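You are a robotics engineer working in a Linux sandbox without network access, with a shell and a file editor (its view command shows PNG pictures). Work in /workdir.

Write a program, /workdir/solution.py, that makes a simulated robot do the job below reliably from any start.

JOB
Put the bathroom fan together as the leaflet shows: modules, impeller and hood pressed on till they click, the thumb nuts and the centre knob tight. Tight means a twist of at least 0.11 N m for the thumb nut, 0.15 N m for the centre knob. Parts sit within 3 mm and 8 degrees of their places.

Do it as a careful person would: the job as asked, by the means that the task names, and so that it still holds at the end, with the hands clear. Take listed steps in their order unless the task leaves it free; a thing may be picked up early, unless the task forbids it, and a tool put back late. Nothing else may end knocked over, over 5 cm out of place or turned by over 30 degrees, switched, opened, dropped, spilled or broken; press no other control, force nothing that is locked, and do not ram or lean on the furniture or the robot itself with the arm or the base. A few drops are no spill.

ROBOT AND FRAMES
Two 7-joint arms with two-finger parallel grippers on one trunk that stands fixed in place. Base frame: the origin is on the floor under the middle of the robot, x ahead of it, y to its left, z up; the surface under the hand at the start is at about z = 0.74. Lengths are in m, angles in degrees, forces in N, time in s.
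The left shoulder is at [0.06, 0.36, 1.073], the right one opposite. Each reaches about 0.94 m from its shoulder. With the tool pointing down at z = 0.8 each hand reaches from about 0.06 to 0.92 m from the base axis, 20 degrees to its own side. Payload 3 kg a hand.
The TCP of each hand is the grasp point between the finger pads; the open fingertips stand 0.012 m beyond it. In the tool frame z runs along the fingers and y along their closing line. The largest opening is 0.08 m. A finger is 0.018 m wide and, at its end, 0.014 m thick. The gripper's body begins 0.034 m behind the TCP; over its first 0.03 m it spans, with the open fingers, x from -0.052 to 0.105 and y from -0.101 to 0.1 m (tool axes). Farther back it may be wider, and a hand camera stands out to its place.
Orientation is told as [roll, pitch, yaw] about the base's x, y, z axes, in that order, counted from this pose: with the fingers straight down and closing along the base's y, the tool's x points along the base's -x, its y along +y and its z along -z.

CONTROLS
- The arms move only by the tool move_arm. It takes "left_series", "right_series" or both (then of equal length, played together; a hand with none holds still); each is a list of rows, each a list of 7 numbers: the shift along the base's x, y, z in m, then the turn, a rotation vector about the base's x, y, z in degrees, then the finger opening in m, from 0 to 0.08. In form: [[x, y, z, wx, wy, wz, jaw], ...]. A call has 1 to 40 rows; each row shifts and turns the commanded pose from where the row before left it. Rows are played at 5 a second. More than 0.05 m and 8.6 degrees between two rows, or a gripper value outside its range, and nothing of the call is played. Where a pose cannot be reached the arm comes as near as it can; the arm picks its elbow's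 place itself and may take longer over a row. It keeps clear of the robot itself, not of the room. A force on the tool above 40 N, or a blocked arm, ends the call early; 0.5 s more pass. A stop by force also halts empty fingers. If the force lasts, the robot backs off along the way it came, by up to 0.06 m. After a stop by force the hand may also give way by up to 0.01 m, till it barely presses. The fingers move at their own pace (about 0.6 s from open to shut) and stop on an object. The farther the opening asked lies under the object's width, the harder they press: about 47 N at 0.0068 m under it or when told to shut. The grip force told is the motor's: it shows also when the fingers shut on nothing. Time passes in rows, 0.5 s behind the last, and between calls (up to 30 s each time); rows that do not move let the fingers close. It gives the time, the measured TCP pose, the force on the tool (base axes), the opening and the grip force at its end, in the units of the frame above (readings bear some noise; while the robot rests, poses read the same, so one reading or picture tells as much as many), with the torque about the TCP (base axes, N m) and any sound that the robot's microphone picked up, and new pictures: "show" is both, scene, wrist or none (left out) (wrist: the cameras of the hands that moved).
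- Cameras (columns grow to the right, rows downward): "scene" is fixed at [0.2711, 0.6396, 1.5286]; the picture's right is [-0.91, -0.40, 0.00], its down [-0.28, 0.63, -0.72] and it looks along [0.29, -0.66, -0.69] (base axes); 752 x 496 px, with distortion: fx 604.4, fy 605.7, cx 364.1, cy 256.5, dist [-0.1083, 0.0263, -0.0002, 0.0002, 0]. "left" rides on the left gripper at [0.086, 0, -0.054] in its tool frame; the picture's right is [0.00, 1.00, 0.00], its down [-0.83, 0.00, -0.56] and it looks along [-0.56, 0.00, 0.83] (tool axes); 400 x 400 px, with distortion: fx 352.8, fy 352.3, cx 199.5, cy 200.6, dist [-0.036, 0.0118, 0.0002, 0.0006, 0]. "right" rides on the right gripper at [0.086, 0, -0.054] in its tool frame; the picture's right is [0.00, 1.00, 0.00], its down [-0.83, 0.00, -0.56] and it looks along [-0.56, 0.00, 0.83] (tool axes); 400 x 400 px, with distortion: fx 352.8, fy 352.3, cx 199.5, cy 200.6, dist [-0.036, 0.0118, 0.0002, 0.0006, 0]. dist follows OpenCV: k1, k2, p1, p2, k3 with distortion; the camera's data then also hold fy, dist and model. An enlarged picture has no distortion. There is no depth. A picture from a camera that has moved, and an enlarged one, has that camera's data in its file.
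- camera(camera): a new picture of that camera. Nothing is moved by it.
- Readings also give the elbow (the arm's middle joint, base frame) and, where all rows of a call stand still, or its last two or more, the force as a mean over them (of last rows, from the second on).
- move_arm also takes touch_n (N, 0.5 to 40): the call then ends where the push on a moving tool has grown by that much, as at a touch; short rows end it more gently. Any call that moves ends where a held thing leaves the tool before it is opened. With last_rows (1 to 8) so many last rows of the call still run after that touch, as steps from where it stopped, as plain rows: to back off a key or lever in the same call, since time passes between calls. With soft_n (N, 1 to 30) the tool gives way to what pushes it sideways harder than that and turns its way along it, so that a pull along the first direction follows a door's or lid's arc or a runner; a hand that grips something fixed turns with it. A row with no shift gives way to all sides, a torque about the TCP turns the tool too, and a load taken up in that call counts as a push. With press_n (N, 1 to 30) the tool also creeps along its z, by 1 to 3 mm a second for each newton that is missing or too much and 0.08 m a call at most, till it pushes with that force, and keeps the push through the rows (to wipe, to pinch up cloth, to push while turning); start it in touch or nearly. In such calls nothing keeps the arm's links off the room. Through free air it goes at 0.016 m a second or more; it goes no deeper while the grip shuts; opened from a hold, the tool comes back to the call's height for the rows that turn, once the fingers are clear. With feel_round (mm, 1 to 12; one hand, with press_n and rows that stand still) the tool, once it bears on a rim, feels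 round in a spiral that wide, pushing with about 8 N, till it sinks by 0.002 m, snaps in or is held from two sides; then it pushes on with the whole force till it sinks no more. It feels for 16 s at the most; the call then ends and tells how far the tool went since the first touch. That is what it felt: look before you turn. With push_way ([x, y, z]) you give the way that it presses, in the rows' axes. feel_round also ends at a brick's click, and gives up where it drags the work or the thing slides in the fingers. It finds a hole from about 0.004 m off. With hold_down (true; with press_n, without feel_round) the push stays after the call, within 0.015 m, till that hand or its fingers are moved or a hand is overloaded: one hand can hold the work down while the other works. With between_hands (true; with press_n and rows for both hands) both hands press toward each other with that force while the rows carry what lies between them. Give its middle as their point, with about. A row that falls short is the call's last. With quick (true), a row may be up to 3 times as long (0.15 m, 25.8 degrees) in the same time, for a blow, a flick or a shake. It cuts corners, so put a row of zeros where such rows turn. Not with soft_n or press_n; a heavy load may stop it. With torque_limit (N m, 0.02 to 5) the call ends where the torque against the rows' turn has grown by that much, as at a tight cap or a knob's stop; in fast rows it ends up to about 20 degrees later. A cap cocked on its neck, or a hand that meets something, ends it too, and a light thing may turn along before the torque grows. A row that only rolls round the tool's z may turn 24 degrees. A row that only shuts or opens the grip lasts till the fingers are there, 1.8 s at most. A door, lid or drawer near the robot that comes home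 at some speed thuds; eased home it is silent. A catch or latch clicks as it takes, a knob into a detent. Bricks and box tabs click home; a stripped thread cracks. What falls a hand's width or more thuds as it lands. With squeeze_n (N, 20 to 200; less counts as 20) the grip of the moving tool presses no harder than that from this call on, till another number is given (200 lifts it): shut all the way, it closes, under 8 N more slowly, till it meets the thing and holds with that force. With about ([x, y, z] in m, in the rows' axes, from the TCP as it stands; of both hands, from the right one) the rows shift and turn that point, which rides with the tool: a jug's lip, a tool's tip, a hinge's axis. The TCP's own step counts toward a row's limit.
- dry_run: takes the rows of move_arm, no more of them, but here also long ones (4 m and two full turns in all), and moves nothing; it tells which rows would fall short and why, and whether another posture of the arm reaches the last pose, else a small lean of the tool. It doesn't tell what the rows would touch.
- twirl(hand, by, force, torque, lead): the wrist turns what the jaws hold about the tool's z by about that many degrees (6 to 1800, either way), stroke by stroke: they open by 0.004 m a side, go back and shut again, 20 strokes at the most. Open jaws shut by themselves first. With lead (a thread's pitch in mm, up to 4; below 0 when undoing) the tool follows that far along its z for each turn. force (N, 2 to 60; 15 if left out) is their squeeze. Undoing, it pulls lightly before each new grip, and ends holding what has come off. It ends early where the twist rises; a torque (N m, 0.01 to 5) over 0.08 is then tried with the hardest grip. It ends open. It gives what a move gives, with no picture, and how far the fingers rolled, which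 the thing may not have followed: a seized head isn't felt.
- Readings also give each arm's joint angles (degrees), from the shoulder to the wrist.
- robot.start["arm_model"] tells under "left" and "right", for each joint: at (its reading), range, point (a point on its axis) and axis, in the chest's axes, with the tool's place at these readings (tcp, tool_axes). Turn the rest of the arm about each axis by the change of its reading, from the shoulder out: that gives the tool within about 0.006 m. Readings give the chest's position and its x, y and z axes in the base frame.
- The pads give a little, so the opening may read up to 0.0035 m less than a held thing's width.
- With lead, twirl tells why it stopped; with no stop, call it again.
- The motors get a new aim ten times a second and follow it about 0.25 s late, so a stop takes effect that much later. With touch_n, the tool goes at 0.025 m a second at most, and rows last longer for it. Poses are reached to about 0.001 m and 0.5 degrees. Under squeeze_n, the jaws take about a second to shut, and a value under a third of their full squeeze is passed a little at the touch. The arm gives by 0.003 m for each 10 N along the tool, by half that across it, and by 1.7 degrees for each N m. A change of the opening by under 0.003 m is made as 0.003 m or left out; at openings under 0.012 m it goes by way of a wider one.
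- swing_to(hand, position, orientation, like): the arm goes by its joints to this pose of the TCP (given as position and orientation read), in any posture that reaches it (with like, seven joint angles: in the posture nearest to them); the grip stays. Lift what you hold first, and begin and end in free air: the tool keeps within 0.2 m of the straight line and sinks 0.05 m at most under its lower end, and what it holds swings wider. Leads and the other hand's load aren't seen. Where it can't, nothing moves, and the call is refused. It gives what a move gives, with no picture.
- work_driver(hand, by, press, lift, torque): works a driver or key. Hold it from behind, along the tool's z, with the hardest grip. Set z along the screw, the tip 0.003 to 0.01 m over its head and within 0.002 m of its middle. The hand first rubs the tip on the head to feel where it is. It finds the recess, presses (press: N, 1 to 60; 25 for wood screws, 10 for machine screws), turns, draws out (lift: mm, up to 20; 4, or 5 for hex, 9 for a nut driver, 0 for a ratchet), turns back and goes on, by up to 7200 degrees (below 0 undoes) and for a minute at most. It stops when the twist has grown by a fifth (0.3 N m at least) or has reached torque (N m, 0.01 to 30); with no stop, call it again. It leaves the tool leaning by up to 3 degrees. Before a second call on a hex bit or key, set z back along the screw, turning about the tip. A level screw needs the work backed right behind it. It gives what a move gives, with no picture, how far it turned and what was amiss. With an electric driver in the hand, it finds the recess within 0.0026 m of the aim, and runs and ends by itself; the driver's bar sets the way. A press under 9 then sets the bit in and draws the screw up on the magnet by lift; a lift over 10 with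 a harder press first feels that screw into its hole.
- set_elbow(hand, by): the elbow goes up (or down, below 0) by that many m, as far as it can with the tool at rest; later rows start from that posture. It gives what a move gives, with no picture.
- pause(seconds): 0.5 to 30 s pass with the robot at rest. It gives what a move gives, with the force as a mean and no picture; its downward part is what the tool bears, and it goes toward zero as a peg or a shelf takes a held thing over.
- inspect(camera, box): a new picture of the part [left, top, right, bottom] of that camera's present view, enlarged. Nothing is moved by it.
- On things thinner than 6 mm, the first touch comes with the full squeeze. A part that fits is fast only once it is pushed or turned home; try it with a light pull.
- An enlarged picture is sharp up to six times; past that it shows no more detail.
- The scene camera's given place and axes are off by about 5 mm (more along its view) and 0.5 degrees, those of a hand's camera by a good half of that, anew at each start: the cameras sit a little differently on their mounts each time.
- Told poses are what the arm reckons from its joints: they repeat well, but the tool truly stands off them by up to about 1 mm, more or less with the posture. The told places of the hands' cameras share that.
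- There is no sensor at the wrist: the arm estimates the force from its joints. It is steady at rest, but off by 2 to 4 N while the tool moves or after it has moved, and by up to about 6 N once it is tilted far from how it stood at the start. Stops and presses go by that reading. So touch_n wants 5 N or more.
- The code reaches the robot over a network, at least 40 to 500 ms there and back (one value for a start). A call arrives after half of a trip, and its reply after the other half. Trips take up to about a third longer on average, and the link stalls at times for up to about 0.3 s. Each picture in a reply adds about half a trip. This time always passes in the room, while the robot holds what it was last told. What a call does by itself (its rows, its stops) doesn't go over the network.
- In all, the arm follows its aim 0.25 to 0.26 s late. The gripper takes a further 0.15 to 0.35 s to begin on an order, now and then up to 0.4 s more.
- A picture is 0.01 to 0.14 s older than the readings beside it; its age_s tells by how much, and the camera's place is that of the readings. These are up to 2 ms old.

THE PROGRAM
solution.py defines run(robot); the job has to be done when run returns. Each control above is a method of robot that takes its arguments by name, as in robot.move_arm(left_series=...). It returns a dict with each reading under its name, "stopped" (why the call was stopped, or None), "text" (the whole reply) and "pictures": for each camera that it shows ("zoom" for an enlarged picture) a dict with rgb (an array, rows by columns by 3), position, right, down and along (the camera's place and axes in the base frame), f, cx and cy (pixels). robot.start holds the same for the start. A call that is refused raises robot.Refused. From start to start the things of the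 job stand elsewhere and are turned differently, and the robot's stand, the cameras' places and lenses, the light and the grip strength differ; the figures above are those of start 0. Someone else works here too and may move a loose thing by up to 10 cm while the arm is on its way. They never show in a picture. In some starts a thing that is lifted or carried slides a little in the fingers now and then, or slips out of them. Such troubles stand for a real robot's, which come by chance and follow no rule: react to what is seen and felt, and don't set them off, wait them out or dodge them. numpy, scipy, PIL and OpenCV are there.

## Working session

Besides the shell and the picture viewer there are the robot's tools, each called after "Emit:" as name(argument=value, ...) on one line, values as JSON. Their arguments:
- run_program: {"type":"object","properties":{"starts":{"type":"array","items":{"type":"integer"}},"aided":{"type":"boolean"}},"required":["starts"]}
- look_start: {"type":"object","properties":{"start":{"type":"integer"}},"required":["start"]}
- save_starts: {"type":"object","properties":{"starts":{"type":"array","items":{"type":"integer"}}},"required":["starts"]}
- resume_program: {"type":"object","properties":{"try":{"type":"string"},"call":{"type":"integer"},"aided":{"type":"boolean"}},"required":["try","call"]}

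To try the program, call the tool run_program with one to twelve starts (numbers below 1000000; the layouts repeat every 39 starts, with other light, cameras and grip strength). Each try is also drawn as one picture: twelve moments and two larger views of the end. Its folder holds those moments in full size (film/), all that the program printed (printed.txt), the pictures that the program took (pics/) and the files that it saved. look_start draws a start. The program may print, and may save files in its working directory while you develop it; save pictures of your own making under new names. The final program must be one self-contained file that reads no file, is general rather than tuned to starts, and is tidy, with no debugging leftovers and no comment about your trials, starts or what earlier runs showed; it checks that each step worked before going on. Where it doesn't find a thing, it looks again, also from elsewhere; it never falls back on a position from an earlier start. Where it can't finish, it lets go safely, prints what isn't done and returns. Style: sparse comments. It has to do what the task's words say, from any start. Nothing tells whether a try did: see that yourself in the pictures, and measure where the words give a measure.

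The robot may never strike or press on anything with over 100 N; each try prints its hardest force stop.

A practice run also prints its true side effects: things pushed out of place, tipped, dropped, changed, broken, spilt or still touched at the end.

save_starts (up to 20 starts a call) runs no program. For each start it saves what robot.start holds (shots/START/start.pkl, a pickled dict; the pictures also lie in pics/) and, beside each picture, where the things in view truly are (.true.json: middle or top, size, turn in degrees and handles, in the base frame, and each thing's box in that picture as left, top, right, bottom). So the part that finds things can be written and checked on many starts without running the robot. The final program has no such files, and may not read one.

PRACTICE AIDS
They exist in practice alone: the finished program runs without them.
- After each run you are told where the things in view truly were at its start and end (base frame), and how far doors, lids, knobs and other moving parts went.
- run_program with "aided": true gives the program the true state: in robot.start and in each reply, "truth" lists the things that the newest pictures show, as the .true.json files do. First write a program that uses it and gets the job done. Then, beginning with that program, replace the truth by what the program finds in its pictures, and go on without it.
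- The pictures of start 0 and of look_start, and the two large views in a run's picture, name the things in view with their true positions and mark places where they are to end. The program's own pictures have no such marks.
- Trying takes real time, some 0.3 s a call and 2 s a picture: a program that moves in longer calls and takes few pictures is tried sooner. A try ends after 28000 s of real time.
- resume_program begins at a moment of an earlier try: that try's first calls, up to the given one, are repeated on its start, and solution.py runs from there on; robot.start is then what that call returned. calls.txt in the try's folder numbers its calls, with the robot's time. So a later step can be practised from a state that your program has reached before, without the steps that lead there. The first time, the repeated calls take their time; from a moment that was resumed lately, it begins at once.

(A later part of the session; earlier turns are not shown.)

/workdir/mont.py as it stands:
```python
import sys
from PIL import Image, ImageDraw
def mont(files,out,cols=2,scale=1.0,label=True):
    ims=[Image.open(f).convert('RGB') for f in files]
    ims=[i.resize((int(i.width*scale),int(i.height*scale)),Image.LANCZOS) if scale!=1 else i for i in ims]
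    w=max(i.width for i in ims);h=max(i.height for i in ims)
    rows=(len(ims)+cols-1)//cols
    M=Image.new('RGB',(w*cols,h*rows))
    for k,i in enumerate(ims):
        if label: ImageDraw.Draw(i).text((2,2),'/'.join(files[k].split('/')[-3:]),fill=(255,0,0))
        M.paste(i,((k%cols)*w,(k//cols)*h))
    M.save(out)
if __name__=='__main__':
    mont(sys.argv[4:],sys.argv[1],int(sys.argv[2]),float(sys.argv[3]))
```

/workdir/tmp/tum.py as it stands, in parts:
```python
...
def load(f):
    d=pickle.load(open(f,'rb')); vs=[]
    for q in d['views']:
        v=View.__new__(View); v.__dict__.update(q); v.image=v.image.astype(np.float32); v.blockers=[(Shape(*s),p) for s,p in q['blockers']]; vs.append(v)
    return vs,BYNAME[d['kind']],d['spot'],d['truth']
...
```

Emit:
run_program(starts=[1026,1017,1047,1015,1018,1021,1024,1027,1030,1033,1036,1039], aided=true)

```text
start 1026: the program ran to its end; ended at 1943 s after 638 calls; force stops 0; side effects: none; picture: runs/054_start1026/film.png
truly, at the start (base frame, m): fan back plate middle [0.615, -0.054, 0.758], turned -93.0 degrees; rubber bush middle [0.473, 0.128, 0.745], turned 173.0 degrees; rubber bush middle [0.666, 0.091, 0.745], turned -142.0 degrees; rubber bush middle [0.427, -0.089, 0.745], turned 8.0 degrees; fan motor middle [0.752, 0.131, 0.769], turned 99.0 degrees; capacitor middle [0.463, 0.089, 0.757], turned 121.0 degrees; filter mat middle [0.817, -0.463, 0.748], turned 63.0 degrees; front disc middle [0.472, -0.262, 0.748], turned 94.0 degrees; thumb nut middle [0.475, 0.027, 0.746], turned -65.0 degrees; thumb nut middle [0.6, 0.123, 0.746], turned 127.0 degrees; impeller middle [0.726, 0.323, 0.753], turned 6.0 degrees; humidity module middle [0.482, 0.288, 0.751],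 turned -90.0 degrees; fan hood middle [0.684, -0.265, 0.801], turned 87.0 degrees; centre knob middle [0.476, -0.422, 0.749], turned 16.0 degrees; fan leaflet middle [0.948, -0.127, 0.873], turned -86.0 degrees
truly, at the end (base frame, m): fan back plate middle [0.579, 0.005, 0.758], turned -96.0 degrees; rubber bush middle [0.557, 0.055, 0.755], turned -157.0 degrees; fan motor middle [0.57, -0.006, 0.777], turned 144.0 degrees; front disc middle [0.579, 0.005, 0.848], turned 102.0 degrees; thumb nut middle [0.557, 0.056, 0.769], turned 117.0 degrees; impeller middle [0.579, 0.005, 0.801], turned -15.0 degrees; fan hood middle [0.579, 0.005, 0.805], turned 84.0 degrees; centre knob middle [0.579, 0.005, 0.865], turned 49.0 degrees
the right hand was stopped: stopped in row 5 (right hand): the held thing left the tool; the commanded pose is now the measured one
the fan is together

start 1017: the program ran to its end; ended at 1549 s after 550 calls; force stops 0; side effects: none; picture: runs/054_start1017/film.png
truly, at the start (base frame, m): fan back plate middle [0.663, 0.043, 0.758], turned -89.0 degrees; rubber bush middle [0.79, 0.141, 0.745], turned 128.0 degrees; rubber bush middle [0.508, 0.376, 0.745], turned 49.0 degrees; rubber bush middle [0.528, 0.103, 0.745], turned -153.0 degrees; fan motor middle [0.716, 0.242, 0.769], turned -28.0 degrees; capacitor middle [0.612, 0.449, 0.757], turned 12.0 degrees; filter mat middle [0.841, -0.36, 0.748], turned 76.0 degrees; front disc middle [0.573, -0.173, 0.748], turned -83.0 degrees; thumb nut middle [0.601, 0.338, 0.746], turned 50.0 degrees; thumb nut middle [0.567, 0.276, 0.746], turned -6.0 degrees; thumb nut middle [0.488, 0.245, 0.746], turned 59.0 degrees; impeller middle [0.787, 0.449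, 0.753], turned 145.0 degrees; timer module middle [0.513, 0.182, 0.751], turned 151.0 degrees; humidity module middle [0.496, 0.47, 0.751], turned -147.0 degrees; fan hood middle [0.775, -0.172, 0.801], turned -95.0 degrees; centre knob middle [0.549, -0.31, 0.749], turned -119.0 degrees
truly, at the end (base frame, m): fan back plate middle [0.622, 0.075, 0.758], turned -92.0 degrees; rubber bush middle [0.593, 0.028, 0.755], turned 77.0 degrees; rubber bush middle [0.596, 0.124, 0.755], turned 144.0 degrees; fan motor middle [0.635, 0.075, 0.777], turned -92.0 degrees; capacitor middle [0.561, 0.077, 0.761], turned 10.0 degrees; front disc middle [0.621, 0.075, 0.848], turned -70.0 degrees; thumb nut middle [0.677, 0.073, 0.769], turned 36.0 degrees; thumb nut middle [0.593, 0.028, 0.769], turned -42.0 degrees; impeller middle [0.621, 0.075, 0.801], turned 113.0 degrees; timer module middle [0.681, 0.126, 0.763], turned 88.0 degrees; fan hood middle [0.622, 0.075, 0.805], turned -92.0 degrees; centre knob middle [0.622, 0.075, 0.865], turned -96.0 degrees
the fan is together

start 1047: the program ran to its end; ended at 1637 s after 690 calls; force stops 1, the hardest at 40 N; side effects: none; picture: runs/054_start1047/film.png
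truly, at the start (base frame, m): fan back plate middle [0.579, 0.009, 0.758], turned -88.0 degrees; rubber bush middle [0.51, 0.156, 0.745], turned 60.0 degrees; rubber bush middle [0.57, 0.451, 0.745], turned 15.0 degrees; rubber bush middle [0.59, 0.162, 0.745], turned 117.0 degrees; fan motor middle [0.486, 0.254, 0.769], turned 89.0 degrees; capacitor middle [0.518, 0.403, 0.757], turned 165.0 degrees; filter mat middle [0.699, -0.399, 0.748], turned -77.0 degrees; front disc middle [0.498, -0.211, 0.748], turned -120.0 degrees; thumb nut middle [0.405, 0.047, 0.746], turned -60.0 degrees; thumb nut middle [0.401, 0.422, 0.746], turned 57.0 degrees; thumb nut middle [0.705, 0.466, 0.746], turned 38.0 degrees; impeller middle [0.636, 0.33, 0.753], turned -86.0 degrees; timer module middle [0.457, 0.381, 0.751], turned -103.0 degrees; humidity module middle [0.635, 0.509, 0.751], turned -130.0 degrees; fan hood middle [0.497, -0.456, 0.801], turned 103.0 degrees; centre knob middle [0.38, 0.1, 0.749], turned 7.0 degrees
truly, at the end (base frame, m): fan back plate middle [0.576, -0.006, 0.758], turned -91.0 degrees; rubber bush middle [0.631, -0.006, 0.755], turned 15.0 degrees; rubber bush middle [0.55, 0.042, 0.755], turned 120.0 degrees; filter mat middle [0.576, -0.007, 0.83], turned -52.0 degrees; front disc middle [0.576, -0.007, 0.848], turned -112.0 degrees; thumb nut middle [0.631, -0.007, 0.769], turned 7.0 degrees; impeller middle [0.576, -0.007, 0.801], turned -117.0 degrees; humidity module middle [0.633, -0.06, 0.763], turned -91.0 degrees; fan hood middle [0.576, -0.006, 0.805], turned 89.0 degrees; centre knob middle [0.576, -0.006, 0.865], turned -5.0 degrees
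the right hand was stopped: stopped in row 11 (right hand): the held thing left the tool; the commanded pose is now the measured one
the fan is together

start 1015: the program ran to its end; ended at 1577 s after 600 calls; force stops 0; side effects: none; picture: runs/054_start1015/film.png
truly, at the start (base frame, m): fan back plate middle [0.608, 0.009, 0.758], turned 72.0 degrees; rubber bush middle [0.571, 0.238, 0.745], turned 106.0 degrees; rubber bush middle [0.695, 0.255, 0.745], turned 137.0 degrees; rubber bush middle [0.625, 0.406, 0.745], turned -114.0 degrees; fan motor middle [0.809, 0.123, 0.769], turned -81.0 degrees; capacitor middle [0.671, 0.354, 0.757], turned 121.0 degrees; filter mat middle [0.739, -0.454, 0.748], turned -48.0 degrees; front disc middle [0.53, -0.227, 0.748], turned -84.0 degrees; thumb nut middle [0.621, 0.303, 0.746], turned -171.0 degrees; thumb nut middle [0.772, 0.307, 0.746], turned 26.0 degrees; thumb nut middle [0.905, 0.323, 0.746], turned -16.0 degrees; impeller middle [0.758, 0.422, 0.753], turned 4.0 degrees; timer module middle [0.517, 0.236, 0.751], turned -75.0 degrees; humidity module middle [0.789, 0.254, 0.751], turned 162.0 degrees; fan hood middle [0.759, -0.242, 0.801], turned -88.0 degrees; centre knob middle [0.518, -0.353, 0.749], turned 11.0 degrees
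truly, at the end (base frame, m): fan back plate middle [0.576, 0.013, 0.758], turned 66.0 degrees; rubber bush middle [0.62, 0.045, 0.755], turned 53.0 degrees; rubber bush middle [0.526, 0.036, 0.755], turned 128.0 degrees; rubber bush middle [0.581, -0.042, 0.755], turned -152.0 degrees; fan motor middle [0.588, 0.021, 0.777], turned -54.0 degrees; capacitor middle [0.632, -0.011, 0.761], turned 97.0 degrees; filter mat middle [0.576, 0.013, 0.83], turned -12.0 degrees; front disc middle [0.576, 0.014, 0.848], turned -64.0 degrees; thumb nut middle [0.525, 0.035, 0.769], turned 164.0 degrees; thumb nut middle [0.582, -0.042, 0.769], turned -26.0 degrees; thumb nut middle [0.62, 0.046, 0.769], turned -139.0 degrees; impeller middle [0.577, 0.013, 0.801], turned -9.0 degrees; timer module middle [0.502, -0.012, 0.763], turned -113.0 degrees; humidity module middle [0.545, 0.085, 0.764], turned 66.0 degrees; fan hood middle [0.576, 0.013, 0.805], turned -114.0 degrees; centre knob middle [0.576, 0.013, 0.865], turned 24.0 degrees
the fan is together

start 1018: the program ran to its end; ended at 1686 s after 668 calls; force stops 0; side effects: none; picture: runs/054_start1018/film.png
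truly, at the start (base frame, m): fan back plate middle [0.729, 0.073, 0.758], turned -88.0 degrees; rubber bush middle [0.555, 0.153, 0.745], turned 157.0 degrees; rubber bush middle [0.611, 0.232, 0.745], turned 158.0 degrees; rubber bush middle [0.543, 0.399, 0.745], turned -77.0 degrees; fan motor middle [0.84, 0.246, 0.769], turned -95.0 degrees; capacitor middle [0.878, 0.375, 0.757], turned -23.0 degrees; filter mat middle [0.603, -0.421, 0.748], turned -115.0 degrees; front disc middle [0.596, -0.182, 0.748], turned -14.0 degrees; thumb nut middle [0.875, 0.072, 0.746], turned -131.0 degrees; thumb nut middle [0.546, 0.298, 0.746], turned -138.0 degrees; thumb nut middle [0.6, 0.405, 0.746], turned 89.0 degrees; impeller middle [0.759, 0.393, 0.753], turned -97.0 degrees; timer module middle [0.745, 0.209, 0.751], turned -161.0 degrees; humidity module middle [0.611, 0.333, 0.751], turned 123.0 degrees; fan hood middle [0.813, -0.211, 0.801], turned -87.0 degrees; centre knob middle [0.558, 0.015, 0.749], turned 129.0 degrees
truly, at the end (base frame, m): fan back plate middle [0.689, 0.065, 0.758], turned -91.0 degrees; rubber bush middle [0.662, 0.113, 0.755], turned 156.0 degrees; rubber bush middle [0.66, 0.018, 0.755], turned 124.0 degrees; rubber bush middle [0.744, 0.064, 0.755], turned -79.0 degrees; fan motor middle [0.703, 0.065, 0.777], turned -91.0 degrees; capacitor middle [0.628, 0.066, 0.761], turned -69.0 degrees; filter mat middle [0.689, 0.065, 0.83], turned -86.0 degrees; front disc middle [0.689, 0.065, 0.848], turned -15.0 degrees; thumb nut middle [0.661, 0.018, 0.769], turned -33.0 degrees; thumb nut middle [0.662, 0.113, 0.769], turned -175.0 degrees; thumb nut middle [0.744, 0.064, 0.769], turned 71.0 degrees; impeller middle [0.689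, 0.066, 0.801], turned -113.0 degrees; timer module middle [0.747, 0.117, 0.764], turned 89.0 degrees; humidity module middle [0.745, 0.011, 0.763], turned 88.0 degrees; fan hood middle [0.689, 0.065, 0.805], turned -91.0 degrees; centre knob middle [0.689, 0.065, 0.865], turned -166.0 degrees
the fan is together

start 1021: the program ran to its end; ended at 2068 s after 712 calls; force stops 0; side effects: none; picture: runs/054_start1021/film.png
truly, at the start (base frame, m): fan back plate middle [0.806, -0.04, 0.758], turned 70.0 degrees; rubber bush middle [0.657, 0.066, 0.745], turned -95.0 degrees; rubber bush middle [0.596, 0.222, 0.745], turned 46.0 degrees; rubber bush middle [0.695, 0.254, 0.745], turned 29.0 degrees; fan motor middle [0.826, 0.18, 0.769], turned 13.0 degrees; capacitor middle [0.646, 0.147, 0.757], turned 120.0 degrees; filter mat middle [0.744, -0.536, 0.748], turned -103.0 degrees; front disc middle [0.671, -0.268, 0.748], turned -90.0 degrees; thumb nut middle [0.614, -0.014, 0.746], turned -164.0 degrees; thumb nut middle [0.642, 0.222, 0.746], turned -81.0 degrees; thumb nut middle [0.655, -0.117, 0.746], turned -9.0 degrees; impeller middle [0.899, 0.336, 0.753], turned 64.0 degrees; timer module middle [0.719, 0.178, 0.751], turned 58.0 degrees; humidity module middle [0.843, 0.442, 0.751], turned 47.0 degrees; fan hood middle [0.856, -0.312, 0.801], turned 180.0 degrees; centre knob middle [0.582, -0.424, 0.749], turned -106.0 degrees
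truly, at the end (base frame, m): fan back plate middle [0.703, -0.008, 0.758], turned 69.0 degrees; rubber bush middle [0.652, 0.011, 0.755], turned -88.0 degrees; rubber bush middle [0.745, 0.026, 0.755], turned 11.0 degrees; rubber bush middle [0.711, -0.063, 0.755], turned 9.0 degrees; fan motor middle [0.713, 0.001, 0.777], turned -51.0 degrees; capacitor middle [0.759, -0.03, 0.761], turned 143.0 degrees; front disc middle [0.702, -0.009, 0.848], turned -81.0 degrees; thumb nut middle [0.651, 0.011, 0.769], turned -100.0 degrees; impeller middle [0.702, -0.008, 0.801], turned -1.0 degrees; timer module middle [0.63, -0.037, 0.763], turned 68.0 degrees; humidity module middle [0.669, 0.062, 0.763], turned 70.0 degrees; fan hood middle [0.703, -0.008, 0.805], turned -111.0 degrees; centre knob middle [0.703, -0.008, 0.865], turned -89.0 degrees
the fan is together

start 1024: the program ran to its end; ended at 1797 s after 674 calls; force stops 0; side effects: none; picture: runs/054_start1024/film.png
truly, at the start (base frame, m): fan back plate middle [0.725, -0.086, 0.758], turned 99.0 degrees; rubber bush middle [0.536, 0.237, 0.745], turned -31.0 degrees; rubber bush middle [0.814, 0.101, 0.745], turned 102.0 degrees; rubber bush middle [0.597, 0.217, 0.745], turned 154.0 degrees; fan motor middle [0.734, 0.096, 0.769], turned -94.0 degrees; capacitor middle [0.536, -0.01, 0.757], turned 15.0 degrees; filter mat middle [0.853, -0.535, 0.748], turned 122.0 degrees; front disc middle [0.586, -0.398, 0.748], turned 0.0 degrees; thumb nut middle [0.83, 0.17, 0.746], turned 49.0 degrees; thumb nut middle [0.874, 0.033, 0.746], turned 51.0 degrees; thumb nut middle [0.587, 0.173, 0.746], turned -40.0 degrees; impeller middle [0.831, 0.288, 0.753], turned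 160.0 degrees; timer module middle [0.645, 0.23, 0.751], turned 92.0 degrees; humidity module middle [0.63, 0.351, 0.751], turned 25.0 degrees; fan hood middle [0.789, -0.305, 0.801], turned -92.0 degrees; centre knob middle [0.662, -0.591, 0.749], turned 68.0 degrees
truly, at the end (base frame, m): fan back plate middle [0.674, -0.034, 0.758], turned 94.0 degrees; rubber bush middle [0.698, 0.015, 0.755], turned 39.0 degrees; fan motor middle [0.68, -0.022, 0.777], turned -27.0 degrees; front disc middle [0.674, -0.033, 0.848], turned 33.0 degrees; thumb nut middle [0.704, -0.08, 0.769], turned -6.0 degrees; thumb nut middle [0.698, 0.015, 0.769], turned 28.0 degrees; impeller middle [0.674, -0.034, 0.801], turned 132.0 degrees; timer module middle [0.62, -0.09, 0.763], turned 94.0 degrees; humidity module middle [0.613, 0.016, 0.763], turned -86.0 degrees; fan hood middle [0.674, -0.034, 0.805], turned -87.0 degrees; centre knob middle [0.674, -0.034, 0.865], turned 89.0 degrees
the fan is together

start 1027: the program ran to its end; ended at 1697 s after 663 calls; force stops 0; side effects: none; picture: runs/054_start1027/film.png
truly, at the start (base frame, m): fan back plate middle [0.66, -0.1, 0.758], turned -90.0 degrees; rubber bush middle [0.504, 0.091, 0.745], turned -112.0 degrees; rubber bush middle [0.622, 0.051, 0.745], turned -59.0 degrees; rubber bush middle [0.695, 0.028, 0.745], turned 88.0 degrees; fan motor middle [0.619, 0.362, 0.769], turned -124.0 degrees; capacitor middle [0.773, 0.187, 0.757], turned 144.0 degrees; filter mat middle [0.733, -0.491, 0.748], turned -88.0 degrees; front disc middle [0.547, -0.448, 0.748], turned -90.0 degrees; thumb nut middle [0.488, -0.106, 0.746], turned -2.0 degrees; thumb nut middle [0.497, 0.177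, 0.746], turned -86.0 degrees; thumb nut middle [0.609, 0.148, 0.746], turned 169.0 degrees; impeller middle [0.844, 0.297, 0.753], turned -170.0 degrees; timer module middle [0.747, 0.089, 0.751], turned 107.0 degrees; humidity module middle [0.834, 0.187, 0.751], turned -161.0 degrees; fan hood middle [0.742, -0.313, 0.801], turned -85.0 degrees; centre knob middle [0.864, -0.51, 0.749], turned 35.0 degrees
truly, at the end (base frame, m): fan back plate middle [0.595, -0.089, 0.758], turned -91.0 degrees; rubber bush middle [0.569, -0.041, 0.755], turned -112.0 degrees; rubber bush middle [0.651, -0.091, 0.755], turned -30.0 degrees; rubber bush middle [0.567, -0.136, 0.755], turned 93.0 degrees; fan motor middle [0.61, -0.09, 0.777], turned -92.0 degrees; capacitor middle [0.534, -0.087, 0.761], turned 140.0 degrees; filter mat middle [0.595, -0.09, 0.83], turned -60.0 degrees; front disc middle [0.596, -0.089, 0.848], turned -62.0 degrees; thumb nut middle [0.65, -0.091, 0.769], turned 173.0 degrees; impeller middle [0.596, -0.089, 0.801], turned 112.0 degrees; timer module middle [0.654, -0.038, 0.763], turned 88.0 degrees; humidity module middle [0.651, -0.144, 0.763], turned 89.0 degrees; fan hood middle [0.595, -0.089, 0.805], turned -91.0 degrees; centre knob middle [0.595, -0.089, 0.865], turned 99.0 degrees
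the fan is together

start 1030: the program ran to its end; ended at 1768 s after 708 calls; force stops 0; side effects: none; picture: runs/054_start1030/film.png
truly, at the start (base frame, m): fan back plate middle [0.671, -0.103, 0.758], turned -98.0 degrees; rubber bush middle [0.536, -0.04, 0.745], turned 178.0 degrees; rubber bush middle [0.566, 0.202, 0.745], turned -74.0 degrees; rubber bush middle [0.783, 0.295, 0.745], turned -130.0 degrees; fan motor middle [0.731, 0.112, 0.769], turned 50.0 degrees; capacitor middle [0.524, -0.099, 0.757], turned 19.0 degrees; filter mat middle [0.835, -0.503, 0.748], turned 168.0 degrees; front disc middle [0.536, -0.345, 0.748], turned 6.0 degrees; thumb nut middle [0.553, 0.085, 0.746], turned -71.0 degrees; thumb nut middle [0.789, 0.402, 0.746], turned -132.0 degrees; thumb nut middle [0.815, -0.062, 0.746], turned -96.0 degrees; impeller middle [0.7, 0.262, 0.753], turned -97.0 degrees; timer module middle [0.614, 0.375, 0.751], turned -41.0 degrees; humidity module middle [0.576, 0.268, 0.751], turned 92.0 degrees; fan hood middle [0.73, -0.317, 0.801], turned -93.0 degrees; centre knob middle [0.568, -0.486, 0.749], turned -62.0 degrees
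truly, at the end (base frame, m): fan back plate middle [0.658, -0.067, 0.758], turned -97.0 degrees; rubber bush middle [0.713, -0.073, 0.755], turned -64.0 degrees; rubber bush middle [0.637, -0.016, 0.755], turned -173.0 degrees; fan motor middle [0.653, -0.054, 0.777], turned 23.0 degrees; filter mat middle [0.658, -0.067, 0.83], turned -154.0 degrees; front disc middle [0.659, -0.067, 0.848], turned 29.0 degrees; thumb nut middle [0.637, -0.017, 0.769], turned -101.0 degrees; thumb nut middle [0.713, -0.074, 0.769], turned -152.0 degrees; thumb nut middle [0.625, -0.111, 0.769], turned -105.0 degrees; impeller middle [0.659, -0.067, 0.801], turned -119.0 degrees; timer module middle [0.721, -0.021, 0.763], turned -97.0 degrees; humidity module middle [0.708, -0.127, 0.763], turned 82.0 degrees; fan hood middle [0.658, -0.067, 0.805], turned -97.0 degrees; centre knob middle [0.658, -0.067, 0.865], turned -33.0 degrees
the fan is together

start 1033: the program ran to its end; ended at 1661 s after 641 calls; force stops 0; side effects: none; picture: runs/054_start1033/film.png
truly, at the start (base frame, m): fan back plate middle [0.747, -0.052, 0.758], turned 3.0 degrees; rubber bush middle [0.536, 0.22, 0.745], turned 157.0 degrees; rubber bush middle [0.829, 0.331, 0.745], turned -117.0 degrees; rubber bush middle [0.605, -0.115, 0.745], turned -156.0 degrees; fan motor middle [0.817, 0.16, 0.769], turned 15.0 degrees; capacitor middle [0.555, 0.062, 0.757], turned 145.0 degrees; filter mat middle [0.67, -0.537, 0.748], turned 97.0 degrees; front disc middle [0.551, -0.246, 0.748], turned -91.0 degrees; thumb nut middle [0.577, 0.4, 0.746], turned 126.0 degrees; thumb nut middle [0.607, 0.093, 0.746], turned 63.0 degrees; thumb nut middle [0.506, -0.01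, 0.746], turned -116.0 degrees; impeller middle [0.659, 0.452, 0.753], turned -175.0 degrees; timer module middle [0.653, 0.208, 0.751], turned -132.0 degrees; humidity module middle [0.591, 0.3, 0.751], turned 156.0 degrees; fan hood middle [0.733, -0.274, 0.801], turned -93.0 degrees; centre knob middle [0.642, -0.406, 0.749], turned 70.0 degrees
truly, at the end (base frame, m): fan back plate middle [0.67, -0.019, 0.758], turned 2.0 degrees; rubber bush middle [0.667, 0.036, 0.755], turned 153.0 degrees; rubber bush middle [0.622, -0.048, 0.755], turned 152.0 degrees; fan motor middle [0.67, -0.005, 0.777], turned 2.0 degrees; capacitor middle [0.672, -0.08, 0.761], turned 140.0 degrees; filter mat middle [0.669, -0.02, 0.83], turned 129.0 degrees; front disc middle [0.67, -0.019, 0.848], turned -76.0 degrees; thumb nut middle [0.623, -0.048, 0.769], turned 42.0 degrees; thumb nut middle [0.668, 0.036, 0.769], turned -131.0 degrees; timer module middle [0.615, 0.037, 0.763], turned -179.0 degrees; humidity module middle [0.721, 0.04, 0.763], turned 2.0 degrees; fan hood middle [0.67, -0.019, 0.805], turned -88.0 degrees; centre knob middle [0.67, -0.019, 0.865], turned 95.0 degrees
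the left hand was stopped: stopped in row 6 (left hand): the held thing left the tool; the commanded pose is now the measured one
the fan is together

start 1036: the program ran to its end; ended at 327 s after 209 calls; force stops 0; side effects: none; picture: runs/054_start1036/film.png
truly, at the start (base frame, m): fan back plate middle [0.702, -0.106, 0.758], turned -88.0 degrees; rubber bush middle [0.603, 0.02, 0.745], turned -55.0 degrees; rubber bush middle [0.568, -0.084, 0.745], turned -112.0 degrees; rubber bush middle [0.682, 0.22, 0.745], turned 117.0 degrees; fan motor middle [0.778, 0.074, 0.769], turned 97.0 degrees; capacitor middle [0.548, -0.167, 0.757], turned 33.0 degrees; filter mat middle [0.75, -0.501, 0.748], turned 2.0 degrees; front disc middle [0.563, -0.295, 0.748], turned -88.0 degrees; thumb nut middle [0.554, 0.129, 0.746], turned 162.0 degrees; thumb nut middle [0.733, 0.168, 0.746], turned 75.0 degrees; thumb nut middle [0.558, 0.074, 0.746], turned -117.0 degrees; impeller middle [0.508, 0.353, 0.753], turned -19.0 degrees; timer module middle [0.755, 0.265, 0.751], turned -132.0 degrees; humidity module middle [0.663, 0.082, 0.751], turned 9.0 degrees; fan hood middle [0.748, -0.315, 0.801], turned -87.0 degrees; centre knob middle [0.596, -0.428, 0.749], turned -142.0 degrees
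truly, at the end (base frame, m): fan back plate middle [0.642, -0.046, 0.758], turned -88.0 degrees; rubber bush middle [0.559, -0.269, 0.748], turned -98.0 degrees; rubber bush middle [0.58, -0.35, 0.748], turned -132.0 degrees; rubber bush middle [0.682, 0.22, 0.745], turned 117.0 degrees; fan motor middle [0.778, 0.074, 0.769], turned 97.0 degrees; capacitor middle [0.548, -0.167, 0.757], turned 33.0 degrees; filter mat middle [0.75, -0.501, 0.748], turned 2.0 degrees; front disc middle [0.562, -0.306, 0.748], turned -86.0 degrees; thumb nut middle [0.554, 0.129, 0.746], turned 162.0 degrees; thumb nut middle [0.733, 0.168, 0.746], turned 75.0 degrees; thumb nut middle [0.558, 0.074, 0.746], turned -117.0 degrees; impeller middle [0.508, 0.353, 0.753], turned -19.0 degrees; timer module middle [0.755, 0.265, 0.751], turned -132.0 degrees; humidity module middle [0.663, 0.082, 0.751], turned 9.0 degrees; fan hood middle [0.748, -0.315, 0.801], turned -87.0 degrees; centre knob middle [0.596, -0.428, 0.749], turned -142.0 degrees
the right hand was stopped: stopped in row 3 (right hand): the force on the tool changed by as much as was asked; the commanded pose now lies on the row's line, as far along as the tool got
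the right hand was stopped: stopped in row 3 (right hand): the force on the tool changed by as much as was asked; the commanded pose now lies on the row's line, as far along as the tool got
the right hand was stopped: stopped in row 3 (right hand): the force on the tool changed by as much as was asked; the commanded pose now lies on the row's line, as far along as the tool got
the right hand was stopped: stopped in row 3 (right hand): the force on the tool changed by as much as was asked; the commanded pose now lies on the row's line, as far along as the tool got
the right hand was stopped: stopped in row 3 (right hand): the force on the tool changed by as much as was asked; the commanded pose now lies on the row's line, as far along as the tool got
the right hand was stopped: stopped in row 3 (right hand): the force on the tool changed by as much as was asked; the commanded pose now lies on the row's line, as far along as the tool got
the right hand was stopped: stopped in row 3 (right hand): the force on the tool changed by as much as was asked; the commanded pose now lies on the row's line, as far along as the tool got
the right hand was stopped: stopped in row 3 (right hand): the force on the tool changed by as much as was asked; the commanded pose now lies on the row's line, as far along as the tool got
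giving up
not done: rubber bush, rubber bush, rubber bush, motor, thumb nut, thumb nut, thumb nut, humidity module, timer module, capacitor, impeller, hood, filter mat, front disc, centre knob

start 1039: the program ran to its end; ended at 1710 s after 593 calls; force stops 0; side effects: none; picture: runs/054_start1039/film.png
truly, at the start (base frame, m): fan back plate middle [0.681, 0.05, 0.758], turned -90.0 degrees; rubber bush middle [0.516, 0.218, 0.745], turned -165.0 degrees; rubber bush middle [0.755, 0.261, 0.745], turned 172.0 degrees; rubber bush middle [0.805, 0.136, 0.745], turned 96.0 degrees; fan motor middle [0.638, 0.257, 0.769], turned -97.0 degrees; capacitor middle [0.727, 0.375, 0.757], turned 24.0 degrees; filter mat middle [0.592, -0.437, 0.748], turned -48.0 degrees; front disc middle [0.515, -0.151, 0.748], turned 66.0 degrees; thumb nut middle [0.811, 0.062, 0.746], turned 107.0 degrees; thumb nut middle [0.547, 0.157, 0.746], turned 60.0 degrees; thumb nut middle [0.492, 0.052, 0.746], turned 34.0 degrees; impeller middle [0.868, 0.501, 0.753], turned -169.0 degrees; timer module middle [0.614, 0.397, 0.751], turned 162.0 degrees; humidity module middle [0.608, 0.518, 0.751], turned -84.0 degrees; fan hood middle [0.768, -0.176, 0.801], turned -110.0 degrees; centre knob middle [0.513, -0.3, 0.749], turned 49.0 degrees
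truly, at the end (base frame, m): fan back plate middle [0.633, 0.105, 0.758], turned -98.0 degrees; rubber bush middle [0.612, 0.156, 0.755], turned 175.0 degrees; rubber bush middle [0.688, 0.098, 0.755], turned 179.0 degrees; rubber bush middle [0.6, 0.062, 0.755], turned 42.0 degrees; fan motor middle [0.647, 0.104, 0.777], turned -98.0 degrees; capacitor middle [0.572, 0.114, 0.761], turned 17.0 degrees; filter mat middle [0.634, 0.106, 0.83], turned -11.0 degrees; front disc middle [0.634, 0.106, 0.848], turned 73.0 degrees; thumb nut middle [0.6, 0.062, 0.769], turned -151.0 degrees; thumb nut middle [0.613, 0.156, 0.769], turned -8.0 degrees; impeller middle [0.633, 0.106, 0.801], turned 124.0 degrees; timer module middle [0.697, 0.15, 0.763], turned 82.0 degrees; fan hood middle [0.633, 0.105, 0.805], turned -98.0 degrees; centre knob middle [0.633, 0.105, 0.865], turned 67.0 degrees
the fan is together
```

```bash
cd /workdir; cut -c1-190 runs/054_start1036/log.txt | head -120
```

```text
   8.0 #2  scan r[659.5 -59.3 430.1] y-0 t14
   8.0 #4   identify back plate 0.99/344 [ 700.7 -109.2   -3.8] y-88 l0 err[-1.3 -3.2 -3.3] tilt0
   8.0 #5   identify hood 0.22/165 [ 743.2 -268.4   -3.4] y3 l0 err[-4.8 46.6 -3.4] tilt0
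   8.0 #6   identify hood 0.08/226 [597.9  -6.2  -3.6] y17 l0 err[-150.1  308.8   -3.6] tilt0
   8.0 #6   find_leaflet leaflet 0.63/49 [956.5 -83.9  -0. ] y8 l0 
  14.2 #7  scan r[ 520.1 -320.1  430.4] y-0 t14
  14.2 #9   identify hood 0.97/213 [ 746.3 -317.8   -3.9] y3 l0 err[-1.7 -2.8 -3.9] tilt0
  29.5 #17  calibrate right [ 1.1  1.  -3. ] [-0.22, 0.02, -0.03] [ 702.1 -107.1    0. ] y-88 l0 err[ 0.1 -1.1  0.5] tilt0
  51.3 #26  calibrate left [ 1.4 -1.2  1. ] [-0.08, 0.04, 0.09] [ 701.6 -107.5    0. ] y-88 l0 err[-0.4 -1.5  0.5] tilt0
  57.1 #27  scan l[521.2 320.4 429.6] y-0 t14
  57.1 #29   identify hood 0.06/179 [456.6 174.3   5.9] y68 l0 err[-291.4  489.3    5.9] tilt0
  57.1 #30   identify hood 0.10/213 [444.  300.1  -0.2] y45 l0 err[-304.   615.1   -0.2] tilt0
  57.1 #31   identify front disc 0.01/81 [403.5 433.3   0. ] y0 l0 err[-159.5  728.3    0. ] tilt0
  57.1 #32   identify front disc 0.22/93 [920.9 192.5  -0. ] y0 l0 err[357.9 487.5  -0. ] tilt0
  57.1 #33   identify impeller 0.93/76 [507.2 351.8  -0. ] y0 l0 err[-0.8 -1.2 -0.4] tilt0
  57.1 #34   identify timer module 1.00/88 [767.9 251.5  11. ] y-132 l90 err[-0.5 -1.4 -0. ] tilt90
  57.1 #35   identify humidity module 0.79/112 [659.3  98.6  11. ] y9 l90 err[-0.9 -1.2 -0. ] tilt90
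  57.1 #36   identify capacitor 0.09/126 [761.2  70.1  -0. ] y0 l0 err[213.2 237.1  -0. ] tilt0
  57.1 #37   identify thumb nut 0.93/82 [732.  166.5   0. ] y0 l0 err[-1.  -1.5  0. ] tilt0
  57.1 #38   identify thumb nut 0.91/82 [556.7  72.8   0. ] y0 l0 err[-1.3 -1.2  0. ] tilt0
  57.1 #39   identify thumb nut 0.83/82 [553.1 128.1   0. ] y0 l0 err[-0.9 -0.9  0. ] tilt0
  57.1 #40   identify rubber bush 1.00/60 [681.  218.7   0. ] y0 l0 err[-1.  -1.3  0. ] tilt0
  57.1 #41   identify rubber bush 0.30/56 [738.   70.2   0. ] y0 l0 err[135.   50.2   0. ] tilt0
  57.1 #42   identify rubber bush 0.27/56 [814.9 127.4   0. ] y0 l0 err[132.9 -92.6   0. ] tilt0
  57.1 #43   identify rubber bush 0.20/56 [793.  104.3  -0. ] y0 l0 err[ 111.  -115.7   -0. ] tilt0
  57.1 #44   identify motor 0.18/210 [774.  134.6  -0. ] y53 l0 err[-17.9  58.9  -0.3] tilt0
  57.1 #45   identify motor 0.12/195 [734.9  93.6  -0. ] y112 l0 err[-57.   17.9  -0.3] tilt0
  57.1 #46   identify centre knob 0.17/108 [809.2 122.5   0. ] y0 l0 err[213.2 550.5  -1.7] tilt0
  57.1 #47   identify centre knob 0.14/108 [738.6  70.1  -0. ] y0 l0 err[142.6 498.1  -1.7] tilt0
  70.0 #48  scan l[431.1 150.8 428.7] y0 t14
  70.0 #50   identify hood 0.08/183 [378.1  -4.    5.2] y68 l0 err[-369.9  311.     5.2] tilt0
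  70.0 #51   identify hood 0.16/182 [752.9 108.4   0.1] y49 l0 err[  4.9 423.4   0.1] tilt0
  70.0 #52   identify front disc 0.29/83 [889.4 182.3  -0. ] y0 l0 err[326.4 477.3  -0. ] tilt0
  70.0 #53   identify front disc 0.14/22 [933.7 114.1   0. ] y0 l0 err[370.7 409.1   0. ] tilt0
  70.0 #54   identify capacitor 0.12/116 [761.7  65.9  -0. ] y0 l0 err[213.7 232.9  -0. ] tilt0
  70.0 #55   identify rubber bush 1.00/56 [601.4  18.8   0. ] y0 l0 err[-1.6 -1.2  0. ] tilt0
  70.0 #56   identify rubber bush 1.00/56 [566.7 -85.2   0. ] y0 l0 err[-1.3 -1.2  0. ] tilt0
  70.0 #57   identify motor 0.97/204 [790.8  73.2  -0. ] y97 l0 err[-1.1 -2.5 -0.3] tilt0
  70.0 #58   identify centre knob 0.06/108 [ 424.5 -104.9    0. ] y0 l0 err[-171.5  323.1   -1.7] tilt0
  70.0 #59   identify centre knob 0.25/99 [823.6  32.7   0. ] y0 l0 err[227.6 460.7  -1.7] tilt0
  78.1 #60  scan l[660.5  60.6 430.4] y0 t14
  78.1 #62   identify hood 0.10/208 [595.7  76.9   5.4] y1 l0 err[-152.3  391.9    5.4] tilt0
  78.1 #63   identify hood 0.04/201 [626.2 207.7  -0.8] y6 l0 err[-121.8  522.7   -0.8] tilt0
  78.1 #64   identify front disc 0.35/85 [962.2 184.    0. ] y0 l0 err[399.2 479.    0. ] tilt0
  78.1 #65   identify front disc 0.52/77 [1029.   165.6   -0. ] y0 l0 err[466.  460.6  -0. ] tilt0
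  78.1 #66   identify capacitor 1.00/116 [ 546.2 -167.8    0. ] y0 l0 err[-1.8 -0.8  0. ] tilt0
  78.1 #67   identify centre knob 0.12/93 [ 754.2 -206.     0. ] y0 l0 err[158.2 222.   -1.7] tilt0
  78.1 #68   identify centre knob 0.07/92 [ 783.5 -204.7   -0. ] y0 l0 err[187.5 223.3  -1.7] tilt0
  85.7 #69  scan l[689.9 449.8 430.1] y-0 t14
  85.7 #71   identify hood 0.04/231 [634.8 348.    2.2] y41 l0 err[-113.2  663.     2.2] tilt0
  85.7 #72   identify hood 0.05/177 [1024.4  570.9    0.5] y55 l0 err[276.4 885.9   0.5] tilt0
  85.7 #73   identify centre knob 0.12/108 [1149.5  590.1   -0. ] y0 l0 err[ 553.5 1018.1   -1.7] tilt0
  85.7 #74   identify centre knob 0.15/108 [1149.5  589.8   -0. ] y0 l0 err[ 553.5 1017.8   -1.7] tilt0
  96.2 #76  scan r[661.1 -59.7 429.2] y-0 t14
  96.2 #78   identify hood 0.08/236 [626.9   2.   -2.3] y37 l0 err[-121.1  317.    -2.3] tilt0
  96.2 #79   identify hood 0.09/211 [764.6  98.7   4.9] y36 l0 err[ 16.6 413.7   4.9] tilt0
  96.2 #80   identify centre knob 0.10/108 [ 833.7 -239.5   -0. ] y0 l0 err[237.7 188.5  -1.7] tilt0
  96.2 #81   identify centre knob 0.13/108 [ 672.7 -246.2   -0. ] y0 l0 err[ 76.7 181.8  -1.7] tilt0
 102.1 #82  scan r[ 520.3 -320.2  429.6] y0 t14
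 102.1 #84   identify hood 0.98/213 [ 747.7 -316.7    0.6] y3 l0 err[-0.3 -1.7  0.6] tilt0
 102.1 #85   identify filter mat 0.93/123 [ 750.3 -503.9   -0. ] y0 l0 err[ 0.3 -2.9 -0.5] tilt0
 102.1 #86   identify centre knob 0.74/108 [ 596.5 -429.5    0. ] y0 l0 err[ 0.5 -1.5 -1.7] tilt0
 102.1 #86  install ======== rubber bush
 102.1 #86   ferry rubber bush [601.4  18.8   0. ] y0 l0
 102.1 #86    take_hold rubber bush r[601.4  18.8  13.5] y80 t0 cost 15
 113.8 #88     see rubber bush 1.00/56 [601.9  19.4   0. ] y0 l0 err[-1.1 -0.6  0. ] tilt0
 119.0 #90    take_hold True hold [-0.6  0.  13.2] gap 13.5 J[ 13  50  23  98 -30  38 -27]
 119.0 #90    put_down r[ 559.5 -260.4   13.2] y35 t0
 123.1 #92     see_load rubber bush 1.00/36 [ 561.5 -259.8   15.2] y-45 l1 err[ 0.6  0.3 -0.8] tilt2
 123.1 #92     see_load True ERR bush prior[-0.9  0.2 -0.6] raw[ 0.1  0.5 -5.4] used[-0.5 -0.1 -0.6] hold [-1.4 -0.1 12.8] gap 13.0
 124.7 #93     feel True off[ 1.2 -0.1] z 28.3 part 15.5 F[-1.5  0.4 -0.5] gap 13.0
 128.1 #97    see rubber bush 0.61/56 [ 563.  -259.3    0. ] y-45 l0 err[ 1.   0.7 -3. ] tilt0
 128.1 #97    seek rubber bush
 131.2 #98     rummage rubber bush
 131.2 #100      tumble 1 rubber bush [ 756.6 -105.5   23. ] 0.46/56 [ 749.2 -113.    10.5] y126 l63 err[184.6 -26.1   7.8] tilt0 1s
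 131.2 #101      tumble 1 rubber bush [ 600. -412.    5.] 0.29/56 [ 598.3 -405.6    3.9] y-9 l73 err[  35.6 -150.3   -2.7] tilt0 0s
 131.2 #102      tumble 1 rubber bush [ 586. -412.    5.] 0.46/48 [ 581.9 -420.     4.3] y74 l60 err[  24.1 -161.    -1.2] tilt0 0s
 131.2 #103      tumble 1 rubber bush [ 576. -424.    5.] 0.51/47 [ 582.1 -420.    11.2] y43 l41 err[  22.2 -162.5    7. ] tilt0 1s
 131.2 #104      tumble 1 rubber bush [ 558. -178.    5.] 0.59/46 [ 549.4 -181.8    5.7] y175 l52 err[-12.4  82.1   0.8] tilt0 1s
 131.2 #105      tumble 1 rubber bush [ 564. -260.    5.] 1.00/60 [ 561.7 -261.     4. ] y-65 l5 err[-0.6 -1.3  1. ] tilt0 1s
 131.2 #106      tumble 1 rubber bush [ 378. -276.    5.] 0.52/54 [ 389.9 -272.3    3.4] y-90 l78 err[-177.   -12.3   -3.5] tilt0 1s
 131.2 #107      tumble 1 rubber bush [ 378. -292.    5.] 0.66/53 [ 389.3 -293.2    0.8] y-91 l78 err[-177.6  -33.2   -6.2] tilt0 0s
 131.2 #108      tumble 1 rubber bush [ 706. -146.    9.] 0.54/56 [ 711.6 -147.4   10.3] y-139 l58 err[140.8 -60.2   7.9] tilt0 0s
 131.2 #109      tumble 1 rubber bush [722. -88.   9.] 0.26/31 [727.1 -98.4   2.2] y91 l37 err[162.  -13.7   1.2] tilt0 1s
 131.2 #110      tumble 1 rubber bush [ 722. -296.   83.] 0.48/56 [ 729.  -304.1   89.9] y-153 l88 err[164.7 -39.6  82.1] tilt0 1s
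 131.2 #111      tumble 1 rubber bush [ 670. -122.    9.] 0.50/56 [ 664.5 -120.3    5.3] y93 l36 err[ 99.4 -35.6   4.3] tilt0 1s
 131.2 #112      tumble 1 rubber bush [ 728. -130.    9.] 0.57/42 [ 721.4 -126.5    6.6] y82 l57 err[157.6 -43.3   4.3] tilt0 1s
 131.2 #113      tumble 1 rubber bush [704. -80.   9.] 0.65/31 [698.5 -81.    1.3] y177 l43 err[130.9   6.4   0. ] tilt0 1s
 131.2 #114      tumble 1 rubber bush [ 730. -106.    9.] 0.68/37 [ 724.5 -106.8    4.3] y116 l38 err[159.4 -21.7   3.2] tilt0 1s
 154.6 #120       tumble 3 rubber bush [ 561.4 -261.3    9. ] 1.00/172 [ 561.3 -260.9    4. ] y-73 l2 err[-0.9 -1.   1. ] tilt0 2s
 154.6 #120      examine [ 561.3 -260.9    4. ] y-60 l2
 154.6 #120   ferry rubber bush [566.7 -85.2   0. ] y0 l0
 154.6 #120    take_hold rubber bush r[566.7 -85.2  13.5] y50 t0 cost 19
 165.6 #122     see rubber bush 1.00/56 [567.6 -84.5  -0. ] y0 l0 err[-0.4 -0.5 -0. ] tilt0
 171.0 #124    take_hold True hold [-0.4  0.  13.1] gap 12.4 J[  8  39  19 118 -27  27  -3]
 171.0 #124    put_down r[ 579.6 -340.1   13.1] y20 t0
 174.7 #126     see_load rubber bush 0.91/34 [ 580.5 -340.2   16.1] y-30 l2 err[-0.3 -0.1  0.1] tilt0
 174.7 #126     see_load True ERR bush prior[-0.9  0.2 -0.2] raw[-1.1 -0.3 -6.3] used[-0.6  0.  -0.1] hold [-0.9 -0.1 12.8] gap 12.2
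 177.3 #127     feel True off[-0.1 -0.6] z 16.4 part 3.6 F[-1.1  1.9  0.2] gap 12.2
 180.3 #131    see rubber bush 0.50/56 [ 582.4 -340.1    0. ] y-30 l0 err[ 2.4  0.9 -3. ] tilt0
 180.3 #131    seek rubber bush
 183.4 #132     rummage rubber bush
 183.4 #134      tumble 1 rubber bush [ 756.6 -105.5   23. ] 0.52/60 [ 750.7 -114.2    9.1] y135 l50 err[191.1 148.8   4.3] tilt0 0s
 183.4 #135      tumble 1 rubber bush [ 682. -414.    5.] 0.43/56 [ 682.1 -419.4    5.6] y-177 l80 err[101.8 -73.4  -1.5] tilt0 1s
 183.4 #136      tumble 1 rubber bush [ 720. -414.    5.] 0.43/56 [ 717.5 -416.9    1.5] y-177 l81 err[137.2 -71.   -5.7] tilt0 1s
 183.4 #137      tumble 1 rubber bush [ 592. -412.    5.] 0.24/41 [ 586.3 -413.2    2.7] y69 l76 err[ 10.8 -73.9  -4.1] tilt0 0s
 183.4 #138      tumble 1 rubber bush [ 742. -412.    5.] 0.45/56 [ 742.3 -416.2    4.7] y-176 l80 err[162.  -70.3  -2.5] tilt0 0s
 183.4 #139      tumble 1 rubber bush [ 582. -340.    5.] 1.00/56 [ 580.4 -341.4    2.9] y119 l3 err[ 0.5 -0.2 -0.1] tilt0 0s
 183.4 #140      tumble 1 rubber bush [ 796. -410.    5.] 0.55/44 [ 797.1 -413.8    7. ] y-178 l81 err[216.8 -67.9  -0.2] tilt0 0s
 183.4 #141      tumble 1 rubber bush [ 710. -414.    5.] 0.45/56 [ 709.6 -407.9    6. ] y3 l100 err[129.9 -71.8  -2.9] tilt0 0s
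 183.4 #142      tumble 1 rubber bush [ 782. -408.    5.] 0.43/56 [ 774.7 -404.2    3.4] y3 l99 err[195.  -68.1  -5.4] tilt0 0s
 183.4 #143      tumble 1 rubber bush [ 696. -414.    5.] 0.43/56 [ 683.6 -418.6    1.4] y-177 l81 err[103.4 -72.7  -5.7] tilt0 0s
 183.4 #144      tumble 1 rubber bush [ 758. -410.    5.] 0.43/56 [ 756.4 -405.5    6. ] y3 l99 err[176.6 -69.5  -2.8] tilt0 0s
 183.4 #145      tumble 1 rubber bush [ 742. -360.   83.] 0.65/46 [ 729.5 -356.8   75.9] y177 l29 err[150.2 -13.5  72.2] tilt0 0s
 183.4 #146      tumble 1 rubber bush [ 720. -356.   83.] 0.61/56 [ 717.8 -360.1   82.2] y151 l31 err[138.8 -16.7  78.4] tilt0 0s
 183.4 #147      tumble 1 rubber bush [ 556.  -266.    18.8] 0.72/60 [ 560.5 -263.2   13.9] y-30 l57 err[-3.5 -6.9  8.6] tilt0 0s
 183.4 #148      tumble 1 rubber bush [ 436. -400.    5.] 0.45/56 [ 450.2 -401.8    4.6] y-90 l86 err[-134.8  -60.8   -3. ] tilt0 0s
 183.4 #149      tumble 1 rubber bush [ 570. -292.    5.] 0.16/56 [ 562.5 -293.8    0.7] y83 l43 err[  3.9 -34.4  -3.6] tilt0 0s
 183.4 #150      tumble 1 rubber bush [ 732. -132.    9.] 0.60/35 [ 720.5 -129.4    8.1] y92 l67 err[163.1 130.6   2.1] tilt0 0s
 183.4 #151      tumble 1 rubber bush [ 596.  -430.    19.6] 0.51/41 [ 585.4 -429.9   12.6] y110 l59 err[  9.5 -87.5   7.1] tilt0 0s
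```

```bash
cd /workdir; d=runs/054_start1036; ls $d | grep -E "x_00(06|65|64|52)"; python3 mont.py tmp/m.png 4 1 $d/x_0006_find_leaflet_leaflet.jpg $d/x_0065_identify_disc.jpg $d/x_0064_identify_disc.jpg $d/x_0052_identify_disc.jpg; python3 - <<'E'
import pickle
T=pickle.load(open('truth.pkl','rb'))
for s in range(39):
    L=[t for t in T[s] if 'leaf' in t['name']]; P=[t for t in T[s] if 'plate' in t['name']][0]
    if L: print(s,P['centre'][:2],L[0]['centre'],L[0]['yaw'],L[0].get('size'),end=' | ')
E
grep -h "find_leaflet" runs/054_*/log.txt runs/047_*/log.txt | cut -c1-100
```

```text
x_0006_find_leaflet_leaflet.jpg
x_0006_identify_hood.jpg
x_0052_identify_disc.jpg
x_0064_identify_disc.jpg
x_0065_identify_disc.jpg
28 [0.681, -0.164] [0.927, -0.059, 0.873] -101.0 [0.42, 0.193, 0.265] |    7.2 #5   find_leaflet leaflet 0.84/49 [966.3 -44.4   0. ] y-2 l0 
   6.5 #5   find_leaflet leaflet 0.81/42 [958.    9.1   0. ] y-2 l0 
   7.0 #5   find_leaflet leaflet 0.90/41 [1021.3   31.2   -0. ] y6 l0 
   7.7 #7   find_leaflet leaflet 0.64/47 [1082.1  -33.9   -0. ] y6 l0 
   8.6 #5   find_leaflet leaflet 0.58/50 [993.5 -66.2  -0. ] y16 l0 
   8.9 #5   find_leaflet leaflet 0.70/57 [ 896.2 -125.6   -0. ] y3 l0 
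   8.1 #6   find_leaflet leaflet 0.96/50 [ 912.6 -173.7   -0. ] y3 l0 
   7.8 #6   find_leaflet leaflet 0.62/50 [940.6 -51.7  -0. ] y-12 l0 
   8.8 #5   find_leaflet leaflet 0.76/50 [950.4 -36.6   0. ] y1 l0 
   8.0 #6   find_leaflet leaflet 0.63/49 [956.5 -83.9  -0. ] y8 l0 
   6.9 #5   find_leaflet leaflet 1.00/43 [982.3  43.2  -0. ] y-7 l0 
  35.5 #24   find_leaflet leaflet 0.51/69 [745.9  51.7  -0. ] y2 l0 
  49.2 #32   find_leaflet leaflet 0.64/58 [745.5  32.9  -0. ] y2 l0 
   7.6 #5   find_leaflet leaflet 0.68/37 [1069.1   -9.1   -0. ] y6 l0 
   8.7 #5   find_leaflet leaflet 1.00/42 [1012.1 -138.9    0. ] y16 l0 
   8.7 #6   find_leaflet leaflet 0.29/31 [1081.7 -247.4    0. ] y18 l0 
  42.4 #20   find_leaflet leaflet 0.18/44 [912.4 -98.7   0. ] y-11 l0 
  59.7 #28   find_leaflet leaflet 1.00/28 [1028.2 -248.5    0. ] y1 l0 
   8.5 #6   find_leaflet leaflet 0.98/49 [ 914.8 -174.1    0. ] y4 l0 
   8.0 #6   find_leaflet leaflet 0.64/50 [961.  -81.6  -0. ] y8 l0 
   9.9 #6   find_leaflet leaflet 0.84/51 [965.2 -67.6   0. ] y14 l0 
   8.6 #5   find_leaflet leaflet 0.81/52 [892.8  37.6  -0. ] y4 l0 
   7.8 #5   find_leaflet leaflet 0.62/50 [1016.5  -80.     0. ] y9 l0 
   7.6 #5   find_leaflet leaflet 1.00/41 [984.  127.3  -0. ] y-4 l0 
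   8.4 #6   find_leaflet leaflet 0.54/50 [1014.4  -79.9    0. ] y4 l0 
  42.8 #19   find_leaflet leaflet 1.00/30 [1022.4 -147.9   -0. ] y4 l0 
   7.9 #5   find_leaflet leaflet 0.78/51 [960.8 -57.4   0. ] y-7 l0 
   9.1 #6   find_leaflet leaflet 0.76/55 [ 905.6 -149.8   -0. ] y-3 l0 
```

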